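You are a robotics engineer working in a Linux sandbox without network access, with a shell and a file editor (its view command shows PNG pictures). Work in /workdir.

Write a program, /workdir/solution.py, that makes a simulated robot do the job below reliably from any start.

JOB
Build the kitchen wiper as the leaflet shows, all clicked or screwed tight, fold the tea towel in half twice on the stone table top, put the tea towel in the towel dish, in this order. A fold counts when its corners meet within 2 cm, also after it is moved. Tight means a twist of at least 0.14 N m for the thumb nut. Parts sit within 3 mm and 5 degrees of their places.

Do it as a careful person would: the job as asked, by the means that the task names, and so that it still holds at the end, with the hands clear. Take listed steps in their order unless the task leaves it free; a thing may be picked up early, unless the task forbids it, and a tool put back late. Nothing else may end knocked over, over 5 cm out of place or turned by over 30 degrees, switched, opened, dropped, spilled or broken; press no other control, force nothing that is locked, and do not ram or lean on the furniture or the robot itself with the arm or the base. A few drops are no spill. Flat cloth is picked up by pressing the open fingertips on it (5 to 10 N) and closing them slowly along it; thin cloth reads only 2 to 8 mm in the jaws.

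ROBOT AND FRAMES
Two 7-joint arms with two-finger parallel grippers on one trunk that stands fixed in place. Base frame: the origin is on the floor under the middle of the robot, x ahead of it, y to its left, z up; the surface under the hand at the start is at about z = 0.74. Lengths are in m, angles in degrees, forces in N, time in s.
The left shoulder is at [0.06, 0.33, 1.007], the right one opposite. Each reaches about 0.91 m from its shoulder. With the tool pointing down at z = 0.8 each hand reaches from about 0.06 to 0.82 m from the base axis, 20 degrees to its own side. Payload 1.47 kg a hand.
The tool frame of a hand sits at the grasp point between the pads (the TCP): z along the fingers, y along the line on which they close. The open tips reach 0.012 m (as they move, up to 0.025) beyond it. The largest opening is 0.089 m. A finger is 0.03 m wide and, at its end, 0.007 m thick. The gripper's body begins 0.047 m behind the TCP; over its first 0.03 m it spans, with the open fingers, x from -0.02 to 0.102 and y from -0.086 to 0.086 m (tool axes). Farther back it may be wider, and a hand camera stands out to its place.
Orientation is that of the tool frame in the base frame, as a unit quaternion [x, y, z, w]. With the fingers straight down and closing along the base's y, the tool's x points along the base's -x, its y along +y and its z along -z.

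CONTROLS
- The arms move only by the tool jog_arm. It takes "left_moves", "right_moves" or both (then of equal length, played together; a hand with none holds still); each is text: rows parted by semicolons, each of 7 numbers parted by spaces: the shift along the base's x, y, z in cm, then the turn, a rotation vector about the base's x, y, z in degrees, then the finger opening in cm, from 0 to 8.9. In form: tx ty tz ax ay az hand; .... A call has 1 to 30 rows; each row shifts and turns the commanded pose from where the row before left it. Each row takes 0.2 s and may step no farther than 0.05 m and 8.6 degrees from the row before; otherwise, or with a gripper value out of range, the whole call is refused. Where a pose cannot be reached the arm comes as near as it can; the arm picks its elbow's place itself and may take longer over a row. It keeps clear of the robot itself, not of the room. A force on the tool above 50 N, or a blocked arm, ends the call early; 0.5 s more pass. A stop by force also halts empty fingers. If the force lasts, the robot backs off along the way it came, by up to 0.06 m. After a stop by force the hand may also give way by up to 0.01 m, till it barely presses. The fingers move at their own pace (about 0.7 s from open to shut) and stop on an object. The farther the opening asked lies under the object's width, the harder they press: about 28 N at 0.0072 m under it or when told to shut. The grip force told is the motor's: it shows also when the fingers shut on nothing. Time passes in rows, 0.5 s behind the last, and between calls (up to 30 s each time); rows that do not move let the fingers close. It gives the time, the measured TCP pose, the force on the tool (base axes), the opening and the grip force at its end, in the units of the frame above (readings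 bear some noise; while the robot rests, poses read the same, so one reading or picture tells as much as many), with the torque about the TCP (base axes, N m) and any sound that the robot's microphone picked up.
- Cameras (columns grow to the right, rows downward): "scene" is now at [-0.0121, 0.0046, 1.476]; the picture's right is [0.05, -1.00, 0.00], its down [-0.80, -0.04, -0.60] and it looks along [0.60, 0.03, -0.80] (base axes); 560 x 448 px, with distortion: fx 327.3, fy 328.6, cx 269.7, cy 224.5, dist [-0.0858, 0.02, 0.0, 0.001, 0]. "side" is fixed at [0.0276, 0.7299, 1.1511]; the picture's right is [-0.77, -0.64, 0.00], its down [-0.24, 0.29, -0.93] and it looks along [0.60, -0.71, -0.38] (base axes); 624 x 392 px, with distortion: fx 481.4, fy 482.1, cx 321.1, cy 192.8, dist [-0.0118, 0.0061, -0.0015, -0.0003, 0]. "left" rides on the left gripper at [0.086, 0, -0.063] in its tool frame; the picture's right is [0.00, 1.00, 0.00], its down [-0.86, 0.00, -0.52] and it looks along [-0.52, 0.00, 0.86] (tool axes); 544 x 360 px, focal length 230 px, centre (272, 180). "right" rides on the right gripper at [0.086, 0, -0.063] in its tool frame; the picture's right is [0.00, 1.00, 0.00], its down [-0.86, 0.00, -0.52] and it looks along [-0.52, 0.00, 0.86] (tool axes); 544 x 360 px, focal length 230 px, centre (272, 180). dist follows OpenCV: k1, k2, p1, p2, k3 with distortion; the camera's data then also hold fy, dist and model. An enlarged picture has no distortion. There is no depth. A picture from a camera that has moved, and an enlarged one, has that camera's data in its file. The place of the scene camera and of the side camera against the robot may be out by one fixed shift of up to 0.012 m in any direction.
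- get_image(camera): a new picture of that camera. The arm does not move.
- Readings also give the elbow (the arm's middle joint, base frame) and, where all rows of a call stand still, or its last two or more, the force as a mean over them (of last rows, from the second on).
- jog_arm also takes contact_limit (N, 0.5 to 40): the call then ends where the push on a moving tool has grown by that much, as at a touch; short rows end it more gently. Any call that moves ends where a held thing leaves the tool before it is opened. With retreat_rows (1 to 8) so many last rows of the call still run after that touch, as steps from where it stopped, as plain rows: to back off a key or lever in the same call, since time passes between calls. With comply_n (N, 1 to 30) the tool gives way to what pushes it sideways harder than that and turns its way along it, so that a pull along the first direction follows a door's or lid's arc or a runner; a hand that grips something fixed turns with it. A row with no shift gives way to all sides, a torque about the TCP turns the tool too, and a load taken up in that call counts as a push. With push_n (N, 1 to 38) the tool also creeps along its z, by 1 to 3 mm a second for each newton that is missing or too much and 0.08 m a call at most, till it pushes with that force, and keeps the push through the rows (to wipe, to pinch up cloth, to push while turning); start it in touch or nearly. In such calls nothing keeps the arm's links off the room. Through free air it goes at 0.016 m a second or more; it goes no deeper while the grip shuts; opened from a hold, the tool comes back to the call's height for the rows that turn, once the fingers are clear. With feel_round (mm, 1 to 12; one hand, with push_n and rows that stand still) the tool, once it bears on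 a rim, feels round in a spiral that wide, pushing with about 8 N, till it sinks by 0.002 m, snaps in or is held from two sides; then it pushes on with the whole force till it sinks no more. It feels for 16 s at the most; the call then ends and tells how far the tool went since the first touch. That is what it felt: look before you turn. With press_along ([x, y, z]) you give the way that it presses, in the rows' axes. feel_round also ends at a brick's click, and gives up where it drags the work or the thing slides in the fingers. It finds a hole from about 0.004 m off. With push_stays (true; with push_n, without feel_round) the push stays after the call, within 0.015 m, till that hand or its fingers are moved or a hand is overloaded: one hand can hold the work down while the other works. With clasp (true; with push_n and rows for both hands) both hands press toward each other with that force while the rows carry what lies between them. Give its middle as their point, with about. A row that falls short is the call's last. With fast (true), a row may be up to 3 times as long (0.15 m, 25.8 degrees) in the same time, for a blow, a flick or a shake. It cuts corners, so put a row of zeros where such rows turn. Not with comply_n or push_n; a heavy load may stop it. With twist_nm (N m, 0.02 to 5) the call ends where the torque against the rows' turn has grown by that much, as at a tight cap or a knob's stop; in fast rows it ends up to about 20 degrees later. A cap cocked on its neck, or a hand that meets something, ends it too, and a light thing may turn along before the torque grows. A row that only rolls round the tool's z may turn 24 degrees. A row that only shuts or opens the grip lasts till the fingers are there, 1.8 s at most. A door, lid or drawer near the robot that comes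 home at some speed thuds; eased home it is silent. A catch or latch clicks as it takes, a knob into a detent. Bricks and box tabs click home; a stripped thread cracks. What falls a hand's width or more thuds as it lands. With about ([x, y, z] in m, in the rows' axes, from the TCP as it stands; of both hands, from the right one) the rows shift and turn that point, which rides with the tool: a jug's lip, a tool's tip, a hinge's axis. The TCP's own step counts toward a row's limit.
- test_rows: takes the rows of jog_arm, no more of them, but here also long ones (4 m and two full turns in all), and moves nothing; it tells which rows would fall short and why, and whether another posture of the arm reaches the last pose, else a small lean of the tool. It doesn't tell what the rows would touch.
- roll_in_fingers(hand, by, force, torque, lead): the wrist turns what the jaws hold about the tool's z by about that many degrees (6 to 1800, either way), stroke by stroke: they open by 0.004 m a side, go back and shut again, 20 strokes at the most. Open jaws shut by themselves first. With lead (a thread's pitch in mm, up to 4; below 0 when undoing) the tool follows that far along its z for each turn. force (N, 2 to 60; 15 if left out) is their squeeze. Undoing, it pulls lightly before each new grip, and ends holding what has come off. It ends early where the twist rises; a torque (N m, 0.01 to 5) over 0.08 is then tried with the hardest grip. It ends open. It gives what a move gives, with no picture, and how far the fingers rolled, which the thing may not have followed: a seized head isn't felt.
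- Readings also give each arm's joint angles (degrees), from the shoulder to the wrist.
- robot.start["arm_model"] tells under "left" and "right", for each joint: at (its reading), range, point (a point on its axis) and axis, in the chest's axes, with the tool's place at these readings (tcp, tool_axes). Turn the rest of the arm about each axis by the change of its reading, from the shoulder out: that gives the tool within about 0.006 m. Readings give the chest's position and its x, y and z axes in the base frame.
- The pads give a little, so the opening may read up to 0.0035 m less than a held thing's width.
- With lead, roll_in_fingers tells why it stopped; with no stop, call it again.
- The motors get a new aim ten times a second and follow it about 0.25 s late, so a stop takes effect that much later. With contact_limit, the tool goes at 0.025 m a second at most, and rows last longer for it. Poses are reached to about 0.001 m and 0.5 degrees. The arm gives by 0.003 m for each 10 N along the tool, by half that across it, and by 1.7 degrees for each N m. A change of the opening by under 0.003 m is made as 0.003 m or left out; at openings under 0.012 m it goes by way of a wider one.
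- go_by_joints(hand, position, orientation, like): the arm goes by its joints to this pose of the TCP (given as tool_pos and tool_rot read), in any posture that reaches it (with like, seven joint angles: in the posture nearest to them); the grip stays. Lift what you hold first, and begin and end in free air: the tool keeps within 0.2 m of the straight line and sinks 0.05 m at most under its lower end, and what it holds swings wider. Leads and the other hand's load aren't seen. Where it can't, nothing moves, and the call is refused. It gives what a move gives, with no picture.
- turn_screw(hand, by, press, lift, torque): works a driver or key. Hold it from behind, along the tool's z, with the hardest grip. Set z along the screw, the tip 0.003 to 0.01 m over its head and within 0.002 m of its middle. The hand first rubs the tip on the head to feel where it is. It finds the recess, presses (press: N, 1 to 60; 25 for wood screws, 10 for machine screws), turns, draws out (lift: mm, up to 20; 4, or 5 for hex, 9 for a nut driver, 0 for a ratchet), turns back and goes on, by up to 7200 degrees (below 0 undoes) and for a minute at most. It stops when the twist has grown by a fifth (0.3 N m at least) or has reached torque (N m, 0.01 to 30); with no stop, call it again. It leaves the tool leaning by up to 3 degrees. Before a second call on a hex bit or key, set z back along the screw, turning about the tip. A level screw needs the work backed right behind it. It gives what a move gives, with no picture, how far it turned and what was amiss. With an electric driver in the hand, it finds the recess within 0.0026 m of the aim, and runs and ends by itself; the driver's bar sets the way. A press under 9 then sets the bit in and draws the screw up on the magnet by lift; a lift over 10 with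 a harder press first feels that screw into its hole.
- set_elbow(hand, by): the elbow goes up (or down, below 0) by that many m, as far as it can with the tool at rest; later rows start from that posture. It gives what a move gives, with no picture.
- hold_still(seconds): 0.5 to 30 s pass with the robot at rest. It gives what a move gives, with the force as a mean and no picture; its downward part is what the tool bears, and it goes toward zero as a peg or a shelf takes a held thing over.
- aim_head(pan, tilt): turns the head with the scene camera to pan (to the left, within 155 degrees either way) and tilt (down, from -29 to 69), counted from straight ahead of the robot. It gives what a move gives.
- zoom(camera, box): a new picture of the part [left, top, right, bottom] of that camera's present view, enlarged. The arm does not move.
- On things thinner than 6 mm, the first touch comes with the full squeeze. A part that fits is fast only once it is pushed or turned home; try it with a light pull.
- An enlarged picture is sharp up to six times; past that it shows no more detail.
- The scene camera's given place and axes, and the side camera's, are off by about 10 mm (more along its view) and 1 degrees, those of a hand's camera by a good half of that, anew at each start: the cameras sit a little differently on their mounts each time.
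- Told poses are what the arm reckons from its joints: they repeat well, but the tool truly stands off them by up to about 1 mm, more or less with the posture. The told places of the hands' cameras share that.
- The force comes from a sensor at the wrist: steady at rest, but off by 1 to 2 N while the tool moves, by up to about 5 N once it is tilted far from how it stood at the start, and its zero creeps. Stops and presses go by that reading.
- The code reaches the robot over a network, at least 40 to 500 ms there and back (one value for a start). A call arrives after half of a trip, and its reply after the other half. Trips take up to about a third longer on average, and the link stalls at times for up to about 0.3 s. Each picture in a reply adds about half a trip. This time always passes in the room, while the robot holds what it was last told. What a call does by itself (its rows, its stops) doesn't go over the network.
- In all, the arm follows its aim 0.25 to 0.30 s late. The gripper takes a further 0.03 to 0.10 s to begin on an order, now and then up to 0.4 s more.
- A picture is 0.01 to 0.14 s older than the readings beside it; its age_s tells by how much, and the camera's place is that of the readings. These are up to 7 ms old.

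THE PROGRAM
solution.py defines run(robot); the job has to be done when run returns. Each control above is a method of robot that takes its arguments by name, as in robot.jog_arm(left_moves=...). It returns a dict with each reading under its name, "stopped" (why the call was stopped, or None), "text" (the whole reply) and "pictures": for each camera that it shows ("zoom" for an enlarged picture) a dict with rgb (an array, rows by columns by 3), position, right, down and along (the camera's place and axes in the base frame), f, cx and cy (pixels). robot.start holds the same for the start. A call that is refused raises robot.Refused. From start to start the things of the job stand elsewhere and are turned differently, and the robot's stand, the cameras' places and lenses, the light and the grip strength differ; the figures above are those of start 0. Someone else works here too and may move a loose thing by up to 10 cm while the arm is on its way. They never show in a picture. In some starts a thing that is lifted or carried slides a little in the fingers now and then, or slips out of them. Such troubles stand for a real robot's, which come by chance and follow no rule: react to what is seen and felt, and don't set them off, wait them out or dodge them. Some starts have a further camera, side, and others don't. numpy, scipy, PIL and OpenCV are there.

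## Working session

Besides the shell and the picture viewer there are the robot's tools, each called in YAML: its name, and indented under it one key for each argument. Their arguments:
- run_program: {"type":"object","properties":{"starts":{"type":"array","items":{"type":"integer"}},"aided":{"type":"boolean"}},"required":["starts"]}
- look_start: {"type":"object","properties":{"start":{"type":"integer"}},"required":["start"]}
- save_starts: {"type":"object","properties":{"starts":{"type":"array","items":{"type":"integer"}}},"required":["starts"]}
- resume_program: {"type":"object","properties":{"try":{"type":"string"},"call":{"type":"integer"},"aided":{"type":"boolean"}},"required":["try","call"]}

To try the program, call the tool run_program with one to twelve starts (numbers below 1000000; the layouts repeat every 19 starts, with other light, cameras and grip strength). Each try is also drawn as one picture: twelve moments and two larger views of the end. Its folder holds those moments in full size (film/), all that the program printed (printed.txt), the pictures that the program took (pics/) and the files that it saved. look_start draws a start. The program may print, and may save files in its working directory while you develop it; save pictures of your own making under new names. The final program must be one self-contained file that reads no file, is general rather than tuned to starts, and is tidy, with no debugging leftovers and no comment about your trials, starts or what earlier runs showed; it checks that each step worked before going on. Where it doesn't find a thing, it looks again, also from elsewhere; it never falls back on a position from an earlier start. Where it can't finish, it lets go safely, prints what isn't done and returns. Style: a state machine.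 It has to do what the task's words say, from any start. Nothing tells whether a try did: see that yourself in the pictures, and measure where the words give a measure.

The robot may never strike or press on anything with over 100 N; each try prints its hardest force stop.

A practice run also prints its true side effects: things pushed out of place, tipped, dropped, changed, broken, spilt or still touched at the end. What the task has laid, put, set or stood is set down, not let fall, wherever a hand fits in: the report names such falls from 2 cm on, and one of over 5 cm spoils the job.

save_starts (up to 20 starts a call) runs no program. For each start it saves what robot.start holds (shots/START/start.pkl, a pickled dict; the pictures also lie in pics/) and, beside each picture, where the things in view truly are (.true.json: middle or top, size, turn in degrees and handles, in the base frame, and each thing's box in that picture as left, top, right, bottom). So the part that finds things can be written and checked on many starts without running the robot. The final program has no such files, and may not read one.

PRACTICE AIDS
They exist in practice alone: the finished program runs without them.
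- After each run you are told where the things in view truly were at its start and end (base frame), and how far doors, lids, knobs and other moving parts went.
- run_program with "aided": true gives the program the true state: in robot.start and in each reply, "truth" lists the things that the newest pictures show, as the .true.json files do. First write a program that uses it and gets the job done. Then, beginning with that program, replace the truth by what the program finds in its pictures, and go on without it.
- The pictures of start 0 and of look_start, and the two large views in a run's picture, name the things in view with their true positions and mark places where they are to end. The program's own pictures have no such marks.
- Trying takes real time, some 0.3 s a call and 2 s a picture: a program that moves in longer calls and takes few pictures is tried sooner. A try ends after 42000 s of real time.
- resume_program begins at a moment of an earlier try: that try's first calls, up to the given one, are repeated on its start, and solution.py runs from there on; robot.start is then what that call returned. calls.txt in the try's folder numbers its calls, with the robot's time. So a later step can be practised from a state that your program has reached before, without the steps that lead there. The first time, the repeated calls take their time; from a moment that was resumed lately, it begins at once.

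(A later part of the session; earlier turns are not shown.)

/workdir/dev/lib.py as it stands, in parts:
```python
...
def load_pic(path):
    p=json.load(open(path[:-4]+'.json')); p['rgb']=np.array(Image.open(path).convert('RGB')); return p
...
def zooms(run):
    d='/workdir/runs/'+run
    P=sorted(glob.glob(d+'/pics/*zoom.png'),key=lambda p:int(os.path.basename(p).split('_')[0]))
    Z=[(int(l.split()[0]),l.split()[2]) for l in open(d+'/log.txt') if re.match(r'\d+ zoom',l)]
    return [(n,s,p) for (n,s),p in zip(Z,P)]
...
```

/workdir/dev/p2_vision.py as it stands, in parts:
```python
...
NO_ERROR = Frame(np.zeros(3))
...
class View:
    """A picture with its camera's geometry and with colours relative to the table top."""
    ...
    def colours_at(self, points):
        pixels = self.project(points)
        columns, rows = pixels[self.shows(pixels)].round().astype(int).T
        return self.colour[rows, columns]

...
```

View /workdir/pics/m.png

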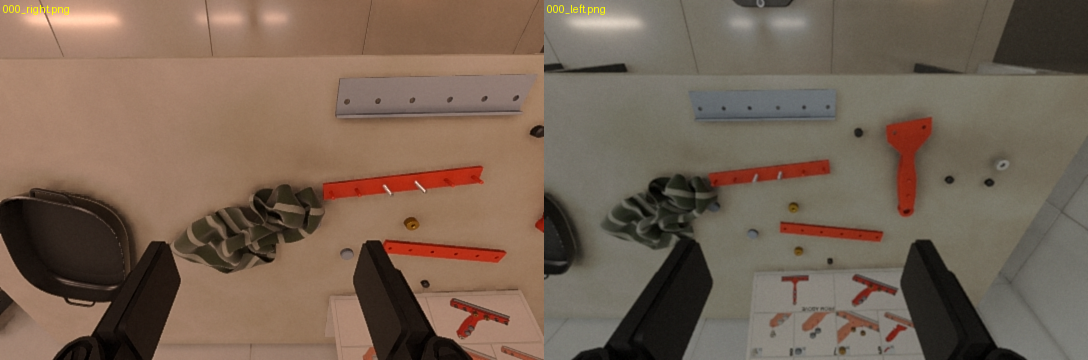

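```bash
cd /workdir/dev
cat > t_wb2.py <<'E'
from lib import *
for run in ('072_start118','072_start110'):
  for side in ('right','left'):
    out=[]
    for n,s,p in zooms(run):
        if s!=side: continue
        v=View(load_pic(p),NO_ERROR,0.0888)
        if v.tool.pos[2]<0.98: continue
        g=np.stack(np.meshgrid(np.arange(0.46,0.8,0.005),np.arange(-0.5,0.5,0.005),0.74),-1).reshape(-1,3)
        c=v.colours_at(g)*v.white
        if len(c)<2000: continue
        m=np.median(c,0); out.append([m[0]/m[1],m[2]/m[1],m[1]])
        if len(out)>30: break
    out=np.array(out); print(run,side,len(out),np.percentile(out,[10,50,90],axis=0).round(2).tolist())
E
python3 t_wb2.py; cat p5_hands.py; grep -n "View(" p*.py x*.py
```

```text
072_start118 right 31 [[1.26, 0.77, 104.0], [1.28, 0.79, 113.0], [1.31, 0.81, 121.0]]
072_start118 left 31 [[1.04, 0.85, 103.0], [1.06, 0.87, 111.0], [1.08, 0.88, 119.0]]
072_start110 right 31 [[1.04, 0.89, 132.0], [1.05, 0.9, 148.0], [1.09, 0.91, 158.0]]
072_start110 left 31 [[1.07, 0.9, 129.0], [1.08, 0.9, 142.0], [1.09, 0.91, 152.0]]


# ---------------------------------------------------------------- picking up and putting down

TRAVEL_Z = 0.83
HOVER = 0.045
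SQUEEZE, JAW_PLAY = 0.008, 0.013
TIPPING = 68
PARKING = {"left": tool_frame([0.36, 0.42, 1.05], 100), "right": tool_frame([0.36, -0.45, 1.05], 100)}


def hand_blocks(opening):
    """Boxes that hold the whole hand with its camera, in the tool frame."""
    half, tip = opening / 2 / MM, tip_length(opening) / MM
    blocks = [block((-20, 102), (-45, 45), (-77, -47)), block((-42, 110), (-55, 55), (-250, -77))]
    for side, (thickness, top, bottom) in itertools.product(
            (-1, 1), ((7.5, tip - 22, tip), (15, tip - 45, tip - 22), (32, -77, tip - 45))):
        blocks.append(block((-15, 15), (side * half, side * (half + thickness)), (top, bottom)))
    return blocks


def hand_gaps(tool, opening, points):
    """How far the points that are near the hand lie from it."""
    near = points[np.hypot(*(points - tool.pos)[:, :2].T) < 0.25]
    return np.append(gaps_to_boxes(tool.local(near), hand_blocks(opening)), 0.1)


def can_take(arm, tool, spare=SPARE_REACH):
    return (arm.spare_reach(tool) > spare and distance(tool.world([0, 0, -HAND]), arm.shoulder) > NEAREST
            and distance(tool.pos, arm.shoulder) > 0.75 * NEAREST)


def grips(arm, kind):
    return -min(4, kind.grip_width / 2) < arm.width / MM - kind.grip_width < 2


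@dataclass
class Grasp:
    """A way to grip a part: the hand, its pose, and the part's frame as seen from the tool.

    A toppled part is handled as if it stood upright, until the hand leans by `tipping` to stand it up.
    """

    part: Part
    arm: Arm
    tool: Frame
    held: Frame
    cost: float
    opening: float = WIDE_OPEN
    fits: bool = False
    toppled: bool = False
    tipping: float = 0.0

    def tool_for(self, frame):
        return frame @ self.held.inverse()

    def tool_to_lay(self, frame):
        pivot = frame.pos + 0.01 * UP
        return Frame(pivot, turn_by(lean_towards(frame.yaw + 180, self.tipping))) @ self.tool_for(frame).shifted(-pivot)

    @property
    def frame(self):
        """Where the held part is now."""
        return self.arm.pose @ self.held


def grasp_pose(part, yaw, lean, along):
    """The tool's pose with its lowest edge just over the table and the part between the pads."""
    kind = part.kind
    point = part.middle + along * MM * heading(yaw)
    tool = tool_frame(np.zeros(3), yaw, lean_towards(yaw + 180, lean))
    corner = tool.world([-0.015, 0, tip_length(kind.grip_width * MM)])
    place = at_height(point, part.frame.pos[2] + kind.grip_floor * MM) + 0.015 * (1 - lean / 45) * heading(yaw)
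    return tool.shifted(place - corner)


def ways_to_grip(part, arm, awkward):
    """The grasps of a part that lies flat or askew; the hand tilts with it."""
    kind, level = part.kind, Frame.level(part.frame.pos, part.frame.yaw)
    tilt = part.frame @ level.inverse()
    yaws = range(0, 360, 10) if kind.is_round else [level.yaw + kind.grip_yaw + turn for turn in (0, 180)]
    ways = [(lean, along) for lean in range(0, 61, 5) for along in kind.grip_offsets
            if lean == 0 or along == 0 or kind.grip_offsets is ALONG_BAR] if awkward else [(0, 0)]
    for yaw, (lean, along) in itertools.product(yaws, ways):
        tool = tilt @ grasp_pose(Part(kind, level), yaw, lean, along)
        lowest = tool.world(np.vstack(hand_blocks(kind.grip_width * MM + JAW_PLAY)))[:, 2].min()
        tool = tool.raised(max(0.0, TABLE_Z - lowest))
        frame = tilt @ Frame.level(level.pos, yaw if kind.is_round else level.yaw)
        if lowest > TABLE_Z - 0.01:
            yield Grasp(part, arm, tool, tool.inverse() @ frame, lean / 3 + abs(along) / 10 + max(0.0, TABLE_Z - lowest) / MM)


def ways_to_grip_toppled(part, arm):
    """The grasps across the axis of a round part that has fallen over."""
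    axis = part.frame.axes[:, 2]
    for yaw, along in itertools.product(bearing(axis) + np.arange(0, 360, 10), part.kind.grip_offsets):
        if abs(axis @ heading(yaw + 90)) < 0.15:
            frame = Frame.level(at_height(part.middle, max(part.bottom, TABLE_Z)), yaw)
            tool = grasp_pose(Part(replace(part.kind, grip_floor=0.8), frame), yaw, 0, along)
            tips = axis @ heading(yaw) < 0.3 and along <= 0
            yield Grasp(part, arm, tool, tool.inverse() @ frame, along / 5 if tips else 12, toppled=True, tipping=TIPPING * tips)


class Hands:
    """Moves the hands over the table, and parts with them."""

    def __init__(self, body, bench):
        self.body, self.bench = body, bench
        self.eyes = {arm: Eye(arm) for arm in body.arms}
        self.load = self.handled = None
        self.viewpoint = 0

    def waypoints(self, arm, origin, goal, height):
        ends = [arm.within_reach(pose.raised(max(0.0, height - pose.pos[2]))) for pose in (origin, goal)]
        leaflet = self.bench.leaflet
        poses = [origin, ends[0], *(leaflet.kept_away(arm, end) for end in ends if leaflet), ends[1]]
        return [pose for before, pose in zip(poses, poses[1:]) if np.linalg.norm(pose.pos - before.pos) > 2 * MM] + [goal]

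    def park(self, arm):
        parking, was_contorted = PARKING[arm.side], arm.is_contorted
        if np.linalg.norm(arm.aim.pos - parking.pos) > 0.02:
            arm.move(*self.waypoints(arm, arm.aim, parking, 0.9))
        arrived = arm.has_arrived(parking, 0.02)
        if arm.pose.pos[2] < TRAVEL_Z + 0.005:
            raise Setback(f"the {arm.side} hand did not get away from the table")
        if was_contorted or arm.is_contorted or not arrived:
            arm.take_posture(parking)

    def varied(self, arm, lookout):
        yaw, lean = yaw_and_lean(lookout)
        turn = 25 * self.viewpoint * np.sign(180 - arm.roll(lookout))
        return arm.within_reach(tool_frame(lookout.pos + 0.03 * heading(120 * self.viewpoint), yaw + turn, lean))

    def tour(self, arm, lookouts):
        """Pictures of the table from each of these poses, or from beside them if the viewpoint is varied."""
        if arm.is_contorted:
            self.park(self.body.other(arm))
            self.park(arm)
        views = []
        for lookout in lookouts:
            self.go(arm, self.varied(arm, lookout) if self.viewpoint else lookout, WIDE_OPEN)
            views += self.eyes[arm].look_round()
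        return views

    def go(self, arm, goal, opening=None, alone=True):
        """Travel with an empty hand, above everything on the table."""
        if alone:
            self.park(self.body.other(arm))
        first, *others = self.waypoints(arm, arm.aim, goal, TRAVEL_Z)
        if others and arm.aim.pos[2] < TRAVEL_Z - 0.025:
            arm.reach(first)
            arm.reach(*others, opening=opening)
        else:
            arm.reach(first, *others, opening=opening)

    def grasps(self, part, arm, awkward=False):
        """The grasps that the arm can reach without touching anything else, best first.

        An awkward grasp may lean, take the part off its middle or brush the towel.
        """
        kind, obstacles, found = part.kind, self.bench.obstacles(part, towel=not awkward), []
        obstacles = obstacles[np.hypot(*(obstacles - part.middle)[:, :2].T) < (0.25 if awkward else 0.15)]
        if not part.lies_flat:
            obstacles = obstacles - 3 * MM * UP
        toppled = kind.is_round and part.is_toppled
        for grasp in ways_to_grip_toppled(part, arm) if toppled else ways_to_grip(part, arm, awkward):
            tool = grasp.tool
            if not (can_take(arm, tool) and can_take(arm, tool.raised(HOVER), 0.0)):
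                continue
            for play in (JAW_PLAY, JAW_PLAY / 2):
                opening = kind.grip_width * MM + play
                gap = hand_gaps(tool, opening, obstacles).min()
                if gap > 2 * MM:
                    brushed = np.sum(hand_gaps(tool, opening, self.bench.towel) < 2 * MM)
                    cost = max(0, 8 - gap / MM) + (JAW_PLAY - play) / MM + brushed / 3 + abs(arm.roll(tool) - 180) / 90
                    found.append(replace(grasp, opening=opening, cost=grasp.cost + cost))
        return sorted(found, key=lambda grasp: grasp.cost)

    def look_at(self, arm, part, shape, blinds=()):
        """Measure a part anew from where the hand is, searching round it if it has been moved."""
        blinds = [*blinds, *self.bench.blinds]
        for least_merit in (0.78 if part in self.bench.parts else 0.6, 0.6):
            view = self.eyes[arm].look(part.frame.world(shape.points), 0.012)
            frame = follow_shape(shape, part.frame, view, ON_TABLE, blinds, least_merit)
            part.frame = frame or self.search(arm, part, blinds)
            if frame:
                break

    def search(self, arm, part, blinds):
        """The frame of the part of that kind nearest to where it was, other than those known elsewhere."""
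        span = 0.14 if part.kind.is_round else 0.3
        found = [new for view in self.eyes[arm].look_round()
                 for new in find_parts(view, [part.kind], part.middle - span, part.middle + span, blinds)
                 if new.merit > (0.6 if part is self.bench.work else 0.8)
                 and not any(other.covers(new.middle) for other in self.bench.things if other is not part)]
        if not found:
            raise Lost(f"the {part.kind.name} is no longer where it was")
        new = min(found, key=lambda new: distance(new.middle, part.middle))
        if part.kind.reversible and abs(wrap(new.frame.yaw - part.frame.yaw)) > 90:
            return new.frame @ Frame.level([0, 0, 0], 180)
        return new.frame

    def pick(self, part, choose):
        """Look at the part from just above, unless it has been inspected, and grip it; `choose` gives the grasp."""
        self.handled, grasp = part, choose(part)
        for _ in range(4):
            self.go(grasp.arm, grasp.tool.raised(HOVER), grasp.opening)
            if part.lies_flat and not part.inspected:
                self.look_at(grasp.arm, part, part.kind.shape)
            before, grasp = grasp, choose(part)
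            if grasp.arm is before.arm and np.linalg.norm(grasp.tool.pos - before.tool.pos) < 0.008 \
                    and np.linalg.norm(rotation_vector(grasp.tool.axes @ before.tool.axes.T)) < 25:
                break
        else:
            raise Lost(f"the {part.kind.name} does not stay where it is")
        arm = grasp.arm
        arm.reach(grasp.tool.raised(HOVER - 0.008), opening=grasp.opening)
        if arm.lower(grasp.tool, 5) > 2 * MM:
            raise Lost(f"the fingers met something on their way to the {part.kind.name}")
        arm.stay(opening=max(0.0, part.kind.grip_width * MM - SQUEEZE))
        if not grips(arm, part.kind):
            raise Lost(f"the fingers missed the {part.kind.name}")
        part.frame, part.inspected = grasp.tool @ grasp.held, False
        x, _, z = arm.pose.local(part.frame.pos)
        grasp.held = Frame(np.array([x, grasp.held.pos[1], z]), grasp.held.axes)
        self.load = grasp
        self.move_load(arm.poses_between(arm.aim, arm.aim.raised(0.008), 0.005))
        if not part.kind.is_round:
            self.measure_hold()

    def move_load(self, poses):
        grasp = self.load
        stopped = self.body.play({grasp.arm: poses})["stopped"]
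        if not grips(grasp.arm, grasp.part.kind):
            grasp.part.frame = Frame.level(at_height(grasp.frame.pos, TABLE_Z), grasp.frame.yaw)
            raise Lost(f"the {grasp.part.kind.name} slipped out of the fingers")
        if stopped or not grasp.arm.has_arrived(poses[-1]):
            raise Setback(f"the {grasp.part.kind.name} did not get where it was carried")

    def measure_hold(self):
        """Measure how the held part sits between the fingers; it may have slid.

        A round part looks the same whether it has slid down or sideways, so it is gripped anew then.
        """
        grasp = self.load
        kind = grasp.part.kind
        view = self.eyes[grasp.arm].look(grasp.frame.world(kind.close_shape.points), 0.008)
        freedom = (2, 2, 0, 0, 0, 0) if kind.is_round else (2, 2, 0.7, 1, 1, 1)
        frame = follow_shape(kind.close_shape, grasp.frame, view, freedom, least_merit=0.45)
        if frame is None or (kind.is_round and distance(frame.pos, grasp.frame.pos) > 2 * MM):
            raise Setback(f"the {kind.name} does not sit well in the fingers")
        grasp.held = grasp.arm.pose.inverse() @ frame

    def carry(self, frame):
        """Carry the held part to this frame, only just above whatever lies under its way."""
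        grasp = self.load
        arm, kind, goal = grasp.arm, grasp.part.kind, grasp.tool_for(frame)
        obstacles = self.bench.obstacles(grasp.part, sheet=False)
        tree = spatial.cKDTree(obstacles[:, :2])
        fingertips = block((-15, 15), (-kind.grip_width / 2 - 8, kind.grip_width / 2 + 8), (24,))
        load = np.vstack([grasp.held.world(kind.tops[::7]), fingertips])
        floor = arm.aim.pos[2] - (Part(kind, arm.aim @ grasp.held).bottom - TABLE_Z)
        poses = [arm.aim] + arm.path(self.waypoints(arm, arm.aim, goal, 0.0), 0.02)
        tops = [obstacles[list(set().union(*tree.query_ball_point(pose.world(load)[:, :2], 0.014))), 2]
                .max(initial=TABLE_Z) for pose in poses]
        heights = np.array(tops) + floor - TABLE_Z + 0.008
        heights[0] = max(heights[0], arm.aim.pos[2])
        heights = ndimage.maximum_filter1d(heights, 3)
        poses = [Frame(at_height(pose.pos, z), pose.axes) for pose, z in zip(poses, heights)]
        poses = [arm.aim, poses[0], *poses, poses[-1], goal]
        self.move_load([row for a, b in zip(poses, poses[1:]) for row in arm.poses_between(a, b, 0.03)])

    def let_go(self):
        grasp, self.load = self.load, None
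        grasp.arm.stay(opening=max(grasp.part.kind.grip_width * MM + JAW_PLAY / 2, 0.013))

    def put_down(self, frame):
        """Set the held part down on the table."""
        grasp = self.load
        self.carry(frame.raised(0.01))
        if grasp.tipping:
            self.move_load(grasp.arm.path([grasp.tool_to_lay(frame).raised(0.012)]))
        grasp.arm.lower(grasp.tool_to_lay(frame).raised(-0.5 * MM), 4)
        grasp.part.frame = frame
        self.let_go()
        grasp.arm.reach(grasp.arm.aim.raised(HOVER))

    def get_clear(self, arm):
        """Set down whatever is caught in the fingers, and rise from the table."""
        if arm.holds_something:
            arm.lower(Frame(at_height(arm.aim.pos, TABLE_Z + tip_length(arm.width)), arm.aim.axes), 4)
            arm.stay(opening=max(arm.width + JAW_PLAY / 2, 0.013))
        if arm.pose.pos[2] < TRAVEL_Z:
            arm.back_off(TRAVEL_Z - arm.pose.pos[2])
p4_bench.py:21:        return View(reply["pictures"]["zoom"], self.error, self.arm.width, self.white)
p4_bench.py:39:        return [View(view.picture, self.error, view.opening, self.white) for view in views]
xj.py:9:    v=View(b.call('get_image',camera=cam)['pictures'][cam]); c,t=corners(b)
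xt.py:13:        v=View(pic); u=v.project(np.array(p)); w=half*v.focal/v.camera.local(np.array(p))[2]; h=w*.8
xt.py:159:    v=View(b.call('get_image',camera=cam)['pictures'][cam]); u=v.project(np.array(p)); w=min(half*v.focal/v.camera.local(np.array(p))[2],v.size[1]/1.6-1); h=w*.8
```

```bash
cd /workdir/runs/072_start112; cat printed.txt | head -20; n=$(grep -n "SETBACK" log.txt | head -1 | cut -d: -f1); sed -n $((n-30)),$((n+8))p log.txt | cut -c1-200; grep -n "stopped" log.txt | grep -v "TOUCH\|torque" | cut -c1-250
```

```text
Setback in TAKE_PART: the fingers missed the black button.
Setback in RIGHT_FALLEN_PART: no hand can get at the black button.
TMAX
Not done: the first fold, the second fold, putting the tea towel in its dish.
  off [-0.2972 -0.1914  9.8993] [-0.0964  0.4626 -0.4034]
153 t292.1 jog_ l 6 {'contact_limit': 5} [ 0.5249 -0.0261  0.7876] y175.1 l0.3 F [0.6 0.  2.6] Tz 0.01 g 0.016 21.1 J24/16 
  left [ 0.4028 -0.2914  1.5993]
154 t293.6 jog_ l 3 {'push_n': 10} [ 0.5252 -0.0262  0.7874] y175.1 l0.2 F [-1.2  1.7 10. ] Tz 0.01 g 0.016 21.6 J24/15 
  pushed [ 0.7028 -0.3914  1.3993]
155 t295.4 jog_ l 1  [ 0.5252 -0.0261  0.7875] y175.1 l0.2 F [ 0.2 -0.1 -0.4] Tz 0.0 g 0.022 0.0 J24/15 
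156 t296.5 jog_ l 1  [ 0.5224 -0.0248  0.809 ] y175.1 l0.2 F [ 0.4  0.5 -0.8] Tz 0.01 g 0.022 0.1 J24/16 
157 t297.5 jog_ l 1  [ 0.5253 -0.0262  0.8193] y175.1 l0.2 F [ 0.5 -0.1 -0.3] Tz 0.0 g 0.022 0.1 J24/16 
STATE press_part 4 
158 t298.6 jog_ l 1  [ 0.5247 -0.0259  0.81  ] y175.1 l0.2 F [0.4 0.2 0. ] Tz 0.01 g 0.022 0.1 J24/16 
159 t299.9 jog_ l 1  [ 0.5245 -0.0259  0.8098] y175.1 l0.2 F [ 0.4  0.1 -0.1] Tz 0.0 g 0.0 21.6 J24/16 
160 t302.2 jog_ l 6 {'contact_limit': 4} [ 0.5249 -0.0258  0.795 ] y175.1 l0.1 F [0.  0.2 0.6] Tz 0.0 g 0.0 21.9 J24/15 stopped in row 6 (left hand): TOUCH
  top 0.49999999999994754
161 t303.9 jog_ l 3 {'push_n': 14} [ 0.5252 -0.0263  0.7945] y175.1 l0.4 F [-1.8  1.5 12.8] Tz 0.01 g 0.0 22.2 J24/15 
162 t305.3 jog_ l 3 {'push_n': 22} [ 0.5255 -0.0265  0.7933] y175.1 l0.4 F [-4.1  4.3 20.7] Tz 0.02 g 0.0 22.2 J24/15 heard: snap
  pressed 22 True -1.1999999999999789
163 t306.4 jog_ l 1  [ 0.5214 -0.024   0.808 ] y175.1 l0.3 F [-0.1  0.3 -1.3] Tz 0.01 g 0.0 21.4 J24/16 
164 t307.4 jog_ l 1  [ 0.5265 -0.0269  0.824 ] y175.1 l0.3 F [ 0.2 -0.2 -0.5] Tz 0.01 g 0.0 21.9 J24/16 
STATE next_step 4 
165 zoom left [0, 79, 304, 281]
  follow 1.0 1 1.0 [ 0.9892 -1.1524  0.    ] [0.  0.  0.3]
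CHECKPOINT 165 plan
STATE plan 5 
STATE take_part 5 black button
166 t313.3 jog_ l 15  [0.8213 0.2088 0.8163] y170.3 l15.2 F [0.7 0.4 0. ] Tz -0.01 g 0.0288 0.1 J5/10 
167 zoom left [222, 168, 315, 229]
  follow 0.99 1 0.99 [-1.8126 -0.0693  0.    ] [ 0.   0.  -0.7]
168 t316.1 jog_ l 1  [0.8196 0.2097 0.8076] y170.3 l15.2 F [ 0.2 -0.1 -0.3] Tz 0.01 g 0.0288 0.1 J4/9 
169 t318.6 jog_ l 8 {'contact_limit': 5} [0.8192 0.2099 0.7709] y169.8 l15.1 F [ 0.4 -0.2 -0.3] Tz 0.02 g 0.0288 0.1 J5/9 
170 t319.9 jog_ l 1  [0.8198 0.2092 0.7739] y169.8 l15.4 F [ 1.  -0.6  2.1] Tz 0.01 g 0.008 0.6 J5/9 stops so far: 1, the hardest at 50 N | stopped in row 1 (left hand): the force on the tool passed i
SETBACK the fingers missed the black button
CHECKPOINT 170 recover
STATE recover 5 
171 t321.2 jog_ l 2  [0.8189 0.2091 0.8279] y169.8 l15.2 F [ 0.6 -0.4 -0.7] Tz 0.02 g 0.008 0.1 J5/10 stops so far: 1, the hardest at 50 N
172 t328.0 jog_ l 30  [0.3612 0.0807 1.0813] y-0.0 l0.1 F [ 0.6  0.4 -0.2] Tz 0.0 g 0.0888 0.3 J5/28 stops so far: 1, the hardest at 50 N
173 t329.1 jog_ l 1  [0.3615 0.0808 1.0806] y-0.0 l0.1 F [ 0.4  0.2 -0.3] Tz 0.01 g 0.0888 0.1 J5/28 stops so far: 1, the hardest at 50 N
174 zoom left [0, 0, 299, 252]
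175 zoom left [245, 0, 544, 252]
176 zoom left [120, 119, 424, 360]
271:170 t319.9 jog_ l 1  [0.8198 0.2092 0.7739] y169.8 l15.4 F [ 1.  -0.6  2.1] Tz 0.01 g 0.008 0.6 J5/9 stops so far: 1, the hardest at 50 N | stopped in row 1 (left hand): the force on the tool passed its limit at 50 N (the readings are from after 
949:654 t1177.5 jog_ r 1  [ 0.5961 -0.0946  0.7714] y58.2 l0.3 F [-0.4  0.  -0.1] Tz 0.02 g 0.0 22.6 J28/-6 stops so far: 1, the hardest at 50 N | stopped in row 1 (right hand): the held thing left the tool; the commanded pose is now the measured one
1472:1022 t1862.4 jog_ r 1  [ 0.6182 -0.0251  0.7723] y60.0 l0.6 F [-0.7  0.  -0.4] Tz 0.01 g 0.0 22.7 J34/-8 stops so far: 1, the hardest at 50 N | stopped in row 1 (right hand): the held thing left the tool; the commanded pose is now the measured o
1770:1235 t2280.1 jog_ l 1  [0.5858 0.1324 0.7711] y-91.4 l0.4 F [-0.3  0.2 -0.3] Tz -0.01 g 0.0 19.7 J23/-3 stops so far: 1, the hardest at 50 N | stopped in row 1 (left hand): the held thing left the tool; the commanded pose is now the measured one
```

```bash
cd /workdir/dev; sed -n 1,214p p3_parts.py
```

```text
# ---------------------------------------------------------------- the wiper's parts
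# All parts have z = 0 at their underside. In the head's frame x runs along the head and y
# towards the end of the handle. Lengths in this section are in mm.

STUDS, PEGS = (-24, 24), (-108, -68, 68, 108)
PAD_PEGS, EYE = (102, 138), 186


def rounded_section(y, half_width, bottom, top, radius):
    """A cross-section of the handle, with rounded corners."""
    return np.array([[side * (half_width - radius + radius * math.cos(angle)), y,
                      level + way * radius * math.sin(angle)]
                     for side in (-1, 1) for way, level in ((-1, bottom + radius), (1, top - radius))
                     for angle in np.radians([0, 30, 60, 90])]) * MM


def stud(x, bottom):
    return turned([(2.9, bottom), (2.9, 32.5), (1.8, 34)], x, count=12)


def peg(x, bottom):
    return turned([(3, bottom), (3, 25), (2.2, 25.8)], x, count=12)


HEAD_PLATE = np.vstack([block((-120, 120), (-15, 15), (1, 6)), block((-119, 119), (-14, 14), (0, 7))])
SEATED_BAR = np.vstack([block((-120, 120), (-14.5,), (11, 19)), block((-120, 120), (14.5,), (18, 19))])
STRIP_LIP = block((-120.5, 120.5), (15, 20), (0, 11))
HANDLE_SOLIDS = [
    np.vstack([block((-36.9, 36.9), (-14.5, 14.3), (19.3, 24)), block((-11, 11), (44.8,), (19.3, 24))]),
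    np.vstack([rounded_section(y, 10.6, 8.5, 24, 1.5) for y in (36.8, 68)]),
    np.vstack([rounded_section(y, half, 0, 24, 5.5)
               for y, half in ((62, 11.2), (100, 16.9), (140.5, 16.9), (171.6, 13.6))]),
    turned([(16, 0), (16, 15.6)], 0, EYE)]


@dataclass(frozen=True, eq=False)
class Kind:
    """A kind of part: how it looks, where its body is, and how it is gripped."""

    name: str
    count: int
    shape: Shape
    body: list
    colour: str
    height: float
    grip_width: float
    grip_point: tuple = (0, 0)
    grip_floor: float = 0.8
    grip_offsets: tuple = (0, -9, 9)
    long_axis: float = None
    grip_yaw: float = 0
    reversible: bool = False
    shaded_shape: Shape = None

    @property
    def close_shape(self):
        """Its look on the work, in the shade of the hand."""
        return self.shaded_shape or self.shape

    @property
    def fallen_shape(self):
        """Its look however it lies; the strip's lip is part of its outline then."""
        return replace(self.shape, solids=self.body, blinds=[]) if self is STRIP else self.close_shape

    @property
    def is_round(self):
        return self.long_axis is None

    def tops(self):
        """Points that cover the top of each of its solids."""
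        points = []
        for solid in self.body:
            outline = solid[hull_order(solid[:, :2] / MM), :2]
            grid = np.stack(np.meshgrid(*(np.linspace(low, high, math.ceil((high - low) / 0.003) + 1)
                                          for low, high in zip(outline.min(axis=0), outline.max(axis=0)))), axis=-1)
            grid = np.vstack([outline, grid.reshape(-1, 2)])
            grid = grid[inside_convex(outline / MM, grid / MM, 0.1)]
            points.append(np.c_[grid, np.full(len(grid), solid[:, 2].max())])
        return np.vstack(points)


def round_kind(name, count, profile, mixes, colour, shape=None, **grip):
    solid = turned(profile)
    radii, heights = zip(*profile)
    return Kind(name, count, shape or Shape([solid], mixes), [solid], colour, max(heights),
                2 * max(radii), **grip)


ALONG_BAR = (0, -35, 35, -70, 70)
HEAD = Kind("wiper head", 1,
            Shape([HEAD_PLATE] + [peg(x, 7) for x in PEGS], (RED,), blinds=[stud(x, 7) for x in STUDS],
                  details=[Shape([stud(x, 7) for x in STUDS], (STEEL,))]),
            [HEAD_PLATE] + [stud(x, 7) for x in STUDS] + [peg(x, 7) for x in PEGS],
            "red", 7, 53.8, grip_floor=12, long_axis=0, grip_yaw=90, reversible=True)
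STRIP = Kind("rubber strip", 1,
             Shape([block((-120.5, 120.5), (-28, 17), (4,))], (BLUE,),
                   [ring(3.65, 4, x) for x in STUDS + PEGS], [STRIP_LIP]),
             [block((-120.5, 120.5), (-28, 20), (0, 4)), STRIP_LIP],
             "blue", 4, 4, grip_point=(0, 18), grip_floor=5, grip_offsets=ALONG_BAR, long_axis=0)
BAR = Kind("clamp bar", 1,
           Shape([block((-120, 120), (-14.5, 14.5), (0, 8))], (RED,),
                 [ring(3.6, 8, x) for x in STUDS + PEGS]),
           [block((-120, 120), (-14.5, 14.5), (0, 8))], "red", 8, 29, grip_offsets=ALONG_BAR,
           long_axis=0, reversible=True)
HANDLE = Kind("wiper handle", 1,
              Shape(HANDLE_SOLIDS, (RED,), [ring(3.7, 24, x) for x in STUDS] + [ring(7.9, 15.5, 0, EYE)]),
              HANDLE_SOLIDS, "red", 20, 34, grip_point=(0, 120), grip_floor=4, long_axis=90, grip_yaw=90)
BUTTON = round_kind("black button", 4, [(7.9, 0), (7.9, 8.8), (6, 10.8)], (DARK,), "black", grip_floor=2)
NUT = round_kind("thumb nut", 2, [(10.65, 0), (10.65, 12)], (YELLOW,), "yellow",
                 shaded_shape=Shape([turned([(10.65, 0), (10.65, 12)])], (YELLOW, STEEL, DARK)))
PAD = round_kind("grip pad", 2, [(12.5, 0), (12.5, 8), (10.7, 9.8)], ((-2, 0, 2), DARK), "blue")
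EYELET_SOLIDS = [turned([(7, 0), (7.6, 0.8), (7.6, 10)]), turned([(10.8, 10), (10.8, 17.4), (10.2, 18)])]
EYELET = round_kind("hanging eyelet", 1, [(10.8, 0), (10.8, 18)], (), "white", grip_floor=11.5,
                    shape=Shape([ring(10.75, 17.6)], (BRIGHT,), [ring(4.4, 17)]),
                    shaded_shape=Shape(EYELET_SOLIDS, (BRIGHT, DARK, STEEL)))
DISH_SOLID = np.vstack([ring(radius, z, x, y, 24) for x, y in itertools.product((-57, 57), (-20, 20))
                        for radius, z in ((77, 33), (77, 30), (63, 0))])
DISH = Kind("towel dish", 1, Shape([DISH_SOLID], (DARK,), play=1.5 * MM),
            [DISH_SOLID, block((-160, 160), (-35, 35), (28, 36))], "black", 33, 194, long_axis=0, reversible=True)
KINDS = (HEAD, STRIP, BAR, HANDLE, BUTTON, NUT, PAD, EYELET)


@dataclass(eq=False)
class Part:
    kind: Kind
    frame: Frame
    merit: float = 0.0
    inspected: bool = False

    @property
    def middle(self):
        return self.frame.world(np.array([*self.kind.grip_point, self.kind.height / 2]) * MM)

    @property
    def solids(self):
        return [self.frame.world(points) for points in self.kind.body]

    @property
    def tops(self):
        return self.frame.world(self.kind.tops)

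    @property
    def bottom(self):
        return np.vstack(self.solids)[:, 2].min()

    @property
    def lies_flat(self):
        return self.frame.axes[2, 2] > 1 - 1e-9 and abs(self.frame.pos[2] - TABLE_Z) < 1e-6

    @property
    def is_toppled(self):
        return self.frame.axes[2, 2] < 0.75

    def turned(self, rotation):
        """The part turned about its middle by a rotation vector in its own axes."""
        return Part(self.kind, Frame(self.middle, turn_by(self.frame.axes @ rotation)) @ self.frame.shifted(-self.middle))

    def covers(self, point):
        return np.hypot(*(self.tops - point)[:, :2].T).min() < 4 * MM


@dataclass(frozen=True, eq=False)
class Seat:
    """A step of the leaflet: a part's place on the head, and the turns that it may have there.

    `entry` is the height over that place at which the part first meets its pegs, and `rest` the
    greatest height at which it is on them. `aside` is where to hold it so that the hand camera
    can see past it, and `press_at` where the fingers can press on it without meeting the handle.
    """

    kind: Kind
    place: tuple
    turns: tuple
    entry: float
    rest: float
    aside: tuple = (0, 0, 0)
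    press_at: tuple = (0, 0, 0)

    def frames(self, head):
        return [head @ Frame.level(np.array(self.place) * MM, turn) for turn in self.turns]

    @property
    def solids(self):
        return Part(self.kind, self.frames(NO_ERROR)[0]).solids


ANY_TURN = (0, 90, 180, 270)
SEATS = [Seat(STRIP, (0, 0, 7), (0,), 27, 3, (0, -48, 0)),
         Seat(BAR, (0, 0, 11), (0, 180), 23, 8, (0, -48, 0)),
         *(Seat(BUTTON, (x, 0, 19), (90, 270), 7, 3.5) for x in (-68, 68, -108, 108)),
         Seat(HANDLE, (0, 0, 0), (0,), 15, 3, (0, -110, 25)),
         *(Seat(NUT, (x, 0, 24), ANY_TURN, 10, 8) for x in STUDS),
         *(Seat(PAD, (0, y, 24), (90, 270), 5, 3) for y in PAD_PEGS),
         Seat(EYELET, (0, EYE, 6), (90, 270), 10, 7.5, press_at=(0, 6, 0))]
HANDLE_STEP = [seat.kind for seat in SEATS].index(HANDLE)


def work_kind(count):
    """The wiper after so many steps, known by the outline of its uppermost long parts."""
    if count == 0:
        return HEAD
    added = [solid for seat in SEATS[:count] for solid in seat.solids]
    small = [solid for seat in SEATS[:count] if seat.kind.is_round for solid in seat.solids]
    posts = [stud(x, 11) for x in STUDS] + [peg(x, 11) for x in PEGS]
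    wiper = replace(HEAD, name="wiper", body=HEAD.body + added, grip_floor=21)
    if count == 1:
        shape = Shape([block((-120.5, 120.5), (-28, 17), (11,)), added[1]], (BLUE,), blinds=posts,
                      details=[Shape([peg(x, 11) for x in PEGS], (RED,))])
        return replace(wiper, shape=shape, colour="blue", height=11, reversible=False)
    if count <= HANDLE_STEP:
        details = [Shape([stud(x, 19) for x in STUDS], (STEEL,)), Shape(small, (DARK,))][:1 + bool(small)]
```

```bash
cd /workdir/runs; for d in 06[3-9]_* 07*; do grep -h "^Setback" $d/printed.txt 2>/dev/null | sort -u | sed "s/^/$d /"; done | awk '{d=$1; $1=""; a[$0]=a[$0]" "d} END{for(k in a) print k" ::"a[k]}' | sed 's/_start/:/g' | sort | cut -c1-230
```

```text
 Setback in CHECK_PART: the hanging eyelet is not in its place. :: 063:7 067:21 067:9
 Setback in CHECK_PART: the thumb nut is not in its place. :: 067:21
 Setback in CHECK_PART: the wiper is no longer where it was. :: 067:21
 Setback in EVEN_OUT_TOWEL: the fingers met something on their way to the towel. :: 068:46
 Setback in EVEN_OUT_TOWEL: the right hand did not scoop up the towel. :: 069:75
 Setback in FIND_DISH: the left hand did not get away from the table. :: 063:17
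 Setback in FIND_DISH: the right hand did not get away from the table. :: 063:17 063:3
 Setback in FIND_DISH: the right hand did not get where it was sent. :: 063:17 063:3 063:4 066:1 066:13 066:14 066:17 066:4 068:52
 Setback in FIND_DISH: the towel dish was not found. :: 068:46
 Setback in FIND_ON_WORK: a black button is missing. :: 067:5 071:103
 Setback in FIND_ON_WORK: a grip pad is missing. :: 071:95 071:97 072:118
 Setback in FIND_ON_WORK: a thumb nut is missing. :: 070:87 071:98
 Setback in FIND_ON_WORK: the wiper is no longer where it was. :: 071:102 071:104 071:106
 Setback in FIT_PART: injected topple. :: 071:105 071:106 071:95 071:97 071:98 071:99
 Setback in FIT_PART: the black button did not get where it was carried. :: 067:11
 Setback in FIT_PART: the black button does not go on. :: 067:23 071:105
 Setback in FIT_PART: the black button does not sit well in the fingers. :: 070:79
 Setback in FIT_PART: the black button slipped out of the fingers. :: 067:5 071:103 071:95
 Setback in FIT_PART: the clamp bar slipped out of the fingers. :: 067:10 067:33 071:103 071:104 071:95 071:97 071:98
 Setback in FIT_PART: the clamp bar touches the work too early. :: 071:101
 Setback in FIT_PART: the grip pad does not go on. :: 067:6 070:79
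 Setback in FIT_PART: the grip pad does not sit well in the fingers. :: 063:1 069:69 070:79
 Setback in FIT_PART: the grip pad slipped out of the fingers. :: 071:106 071:95 071:97
 Setback in FIT_PART: the hanging eyelet slipped out of the fingers. :: 071:99
 Setback in FIT_PART: the rubber strip slipped out of the fingers. :: 070:89 071:100 071:101 071:102 071:105 071:106 071:99 072:118
 Setback in FIT_PART: the thumb nut does not sit well in the fingers. :: 067:9 069:71
 Setback in FIT_PART: the thumb nut slipped out of the fingers. :: 069:71 069:72 071:98 072:109
 Setback in FIT_PART: the wiper handle slipped out of the fingers. :: 071:106 071:95 071:98
 Setback in FIT_PART: the wiper is no longer where it was. :: 072:118
 Setback in FOLD_CROSSWISE: the fingers caught only the upper layer of the towel. :: 069:68
 Setback in FOLD_CROSSWISE: the fingers gathered only the upper layer of the towel. :: 067:21
 Setback in FOLD_LENGTHWISE: the right hand did not get where it was sent. :: 069:69
 Setback in LAY_PART_DOWN: the clamp bar slipped out of the fingers. :: 069:66
 Setback in LAY_PART_DOWN: the thumb nut slipped out of the fingers. :: 070:93
 Setback in LAY_PART_DOWN: there is no free spot for the wiper. :: 071:99
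 Setback in LIFT_TOWEL_OUT: no hand can get at the tea towel. :: 069:73
 Setback in LIFT_TOWEL_OUT: the fingers met something on their way to the towel. :: 069:60 069:64
 Setback in LOOK_AT_TOWEL: go_by_joints was refused: it found no way there; nothing moved. :: 070:94
 Setback in LOOK_AT_TOWEL: the right hand did not get away from the table. :: 063:17
 Setback in LOOK_AT_TOWEL: the right hand did not get where it was sent. :: 063:2 063:3 066:18 066:5
 Setback in LOOK_AT_TOWEL: the tea towel was not found. :: 063:14
 Setback in PLAN: a clamp bar is missing. :: 071:104
 Setback in PLAN: a grip pad is missing. :: 072:118
 Setback in RECOVER: the thumb nut did not get where it was carried. :: 072:118
 Setback in RIGHT_FALLEN_PART: no hand can get at the black button. :: 072:112
 Setback in RIGHT_FALLEN_PART: the fingers met something on their way to the rubber strip. :: 071:106
 Setback in RIGHT_FALLEN_PART: the fingers missed the black button. :: 071:105 071:106
 Setback in RIGHT_FALLEN_PART: the fingers missed the rubber strip. :: 071:100
 Setback in RIGHT_FALLEN_PART: the fingers missed the thumb nut. :: 071:97
 Setback in RIGHT_FALLEN_PART: the fingers missed the wiper head. :: 071:106
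 Setback in RIGHT_FALLEN_PART: the fingers missed the wiper. :: 071:101
 Setback in RIGHT_FALLEN_PART: the rubber strip slipped out of the fingers. :: 071:105
 Setback in SCREW_PART: injected screw. :: 071:106
 Setback in SCREW_PART: the thumb nut is not between the fingers. :: 070:87
 Setback in SHIFT_PART: the fingers missed the rubber strip. :: 070:80
 Setback in SMOOTH_TOWEL: the left hand did not get where it was sent. :: 066:17 067:11
 Setback in SMOOTH_TOWEL: the towel has been moved. :: 063:1
 Setback in SMOOTH_TOWEL: the towel seems to have been moved. :: 065:1 066:13
 Setback in SPREAD_TOWEL: no hand can get at the tea towel. :: 068:47
 Setback in SPREAD_TOWEL: the fingers met something on their way to the towel. :: 063:3 063:4
 Setback in SPREAD_TOWEL: the left hand did not get where it was sent. :: 063:17
 Setback in SPREAD_TOWEL: the left hand did not pinch up the towel. :: 063:14 063:17 063:2 063:3 063:4 063:7 063:8 065:1 066:14 066:2 067:21 068:40 069:73 072:117
 Setback in SPREAD_TOWEL: the left hand lost the towel. :: 063:14 063:3 063:4 066:4 068:39 068:56 070:76 070:85 072:114 072:115
 Setback in SPREAD_TOWEL: the right hand did not pinch up the towel. :: 063:13 063:4 063:7 067:9 069:60
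 Setback in SPREAD_TOWEL: the right hand does not hold the towel firmly. :: 065:1
 Setback in SPREAD_TOWEL: the right hand lost the towel. :: 063:3 067:33 069:69 072:107 072:117
 Setback in SPREAD_TOWEL: the towel did not get where it was carried. :: 063:3 063:4
 Setback in SPREAD_TOWEL: the towel has been moved. :: 063:13 063:3
 Setback in SPREAD_TOWEL: the towel seems to have been moved. :: 066:3 067:23 067:33 067:9 069:73 072:115 072:116
 Setback in STOW_TOWEL: the fingers did not catch the four layers of the towel evenly. :: 070:85
 Setback in SURVEY: the towel dish was not found. :: 071:96
 Setback in SURVEY: the views of the hand camera do not agree. :: 070:88
 Setback in TAKE_PART: no hand can get at the rubber strip. :: 070:79
 Setback in TAKE_PART: the black button is no longer where it was. :: 067:5 071:103
 Setback in TAKE_PART: the fingers met something on their way to the black button. :: 063:2
 Setback in TAKE_PART: the fingers met something on their way to the clamp bar. :: 067:10 067:16 069:60
 Setback in TAKE_PART: the fingers met something on their way to the grip pad. :: 072:110
 Setback in TAKE_PART: the fingers met something on their way to the rubber strip. :: 070:89
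 Setback in TAKE_PART: the fingers met something on their way to the thumb nut. :: 072:118
 Setback in TAKE_PART: the fingers missed the black button. :: 068:47 072:108 072:112
 Setback in TAKE_PART: the fingers missed the grip pad. :: 068:40 070:85
 Setback in TAKE_PART: the fingers missed the hanging eyelet. :: 068:55 068:56
 Setback in TAKE_PART: the fingers missed the rubber strip. :: 069:68
 Setback in TAKE_PART: the fingers missed the thumb nut. :: 069:71
 Setback in TAKE_PART: the grip pad is no longer where it was. :: 071:106 072:110
 Setback in TAKE_PART: the thumb nut is no longer where it was. :: 067:33 069:71 069:75 070:87
```

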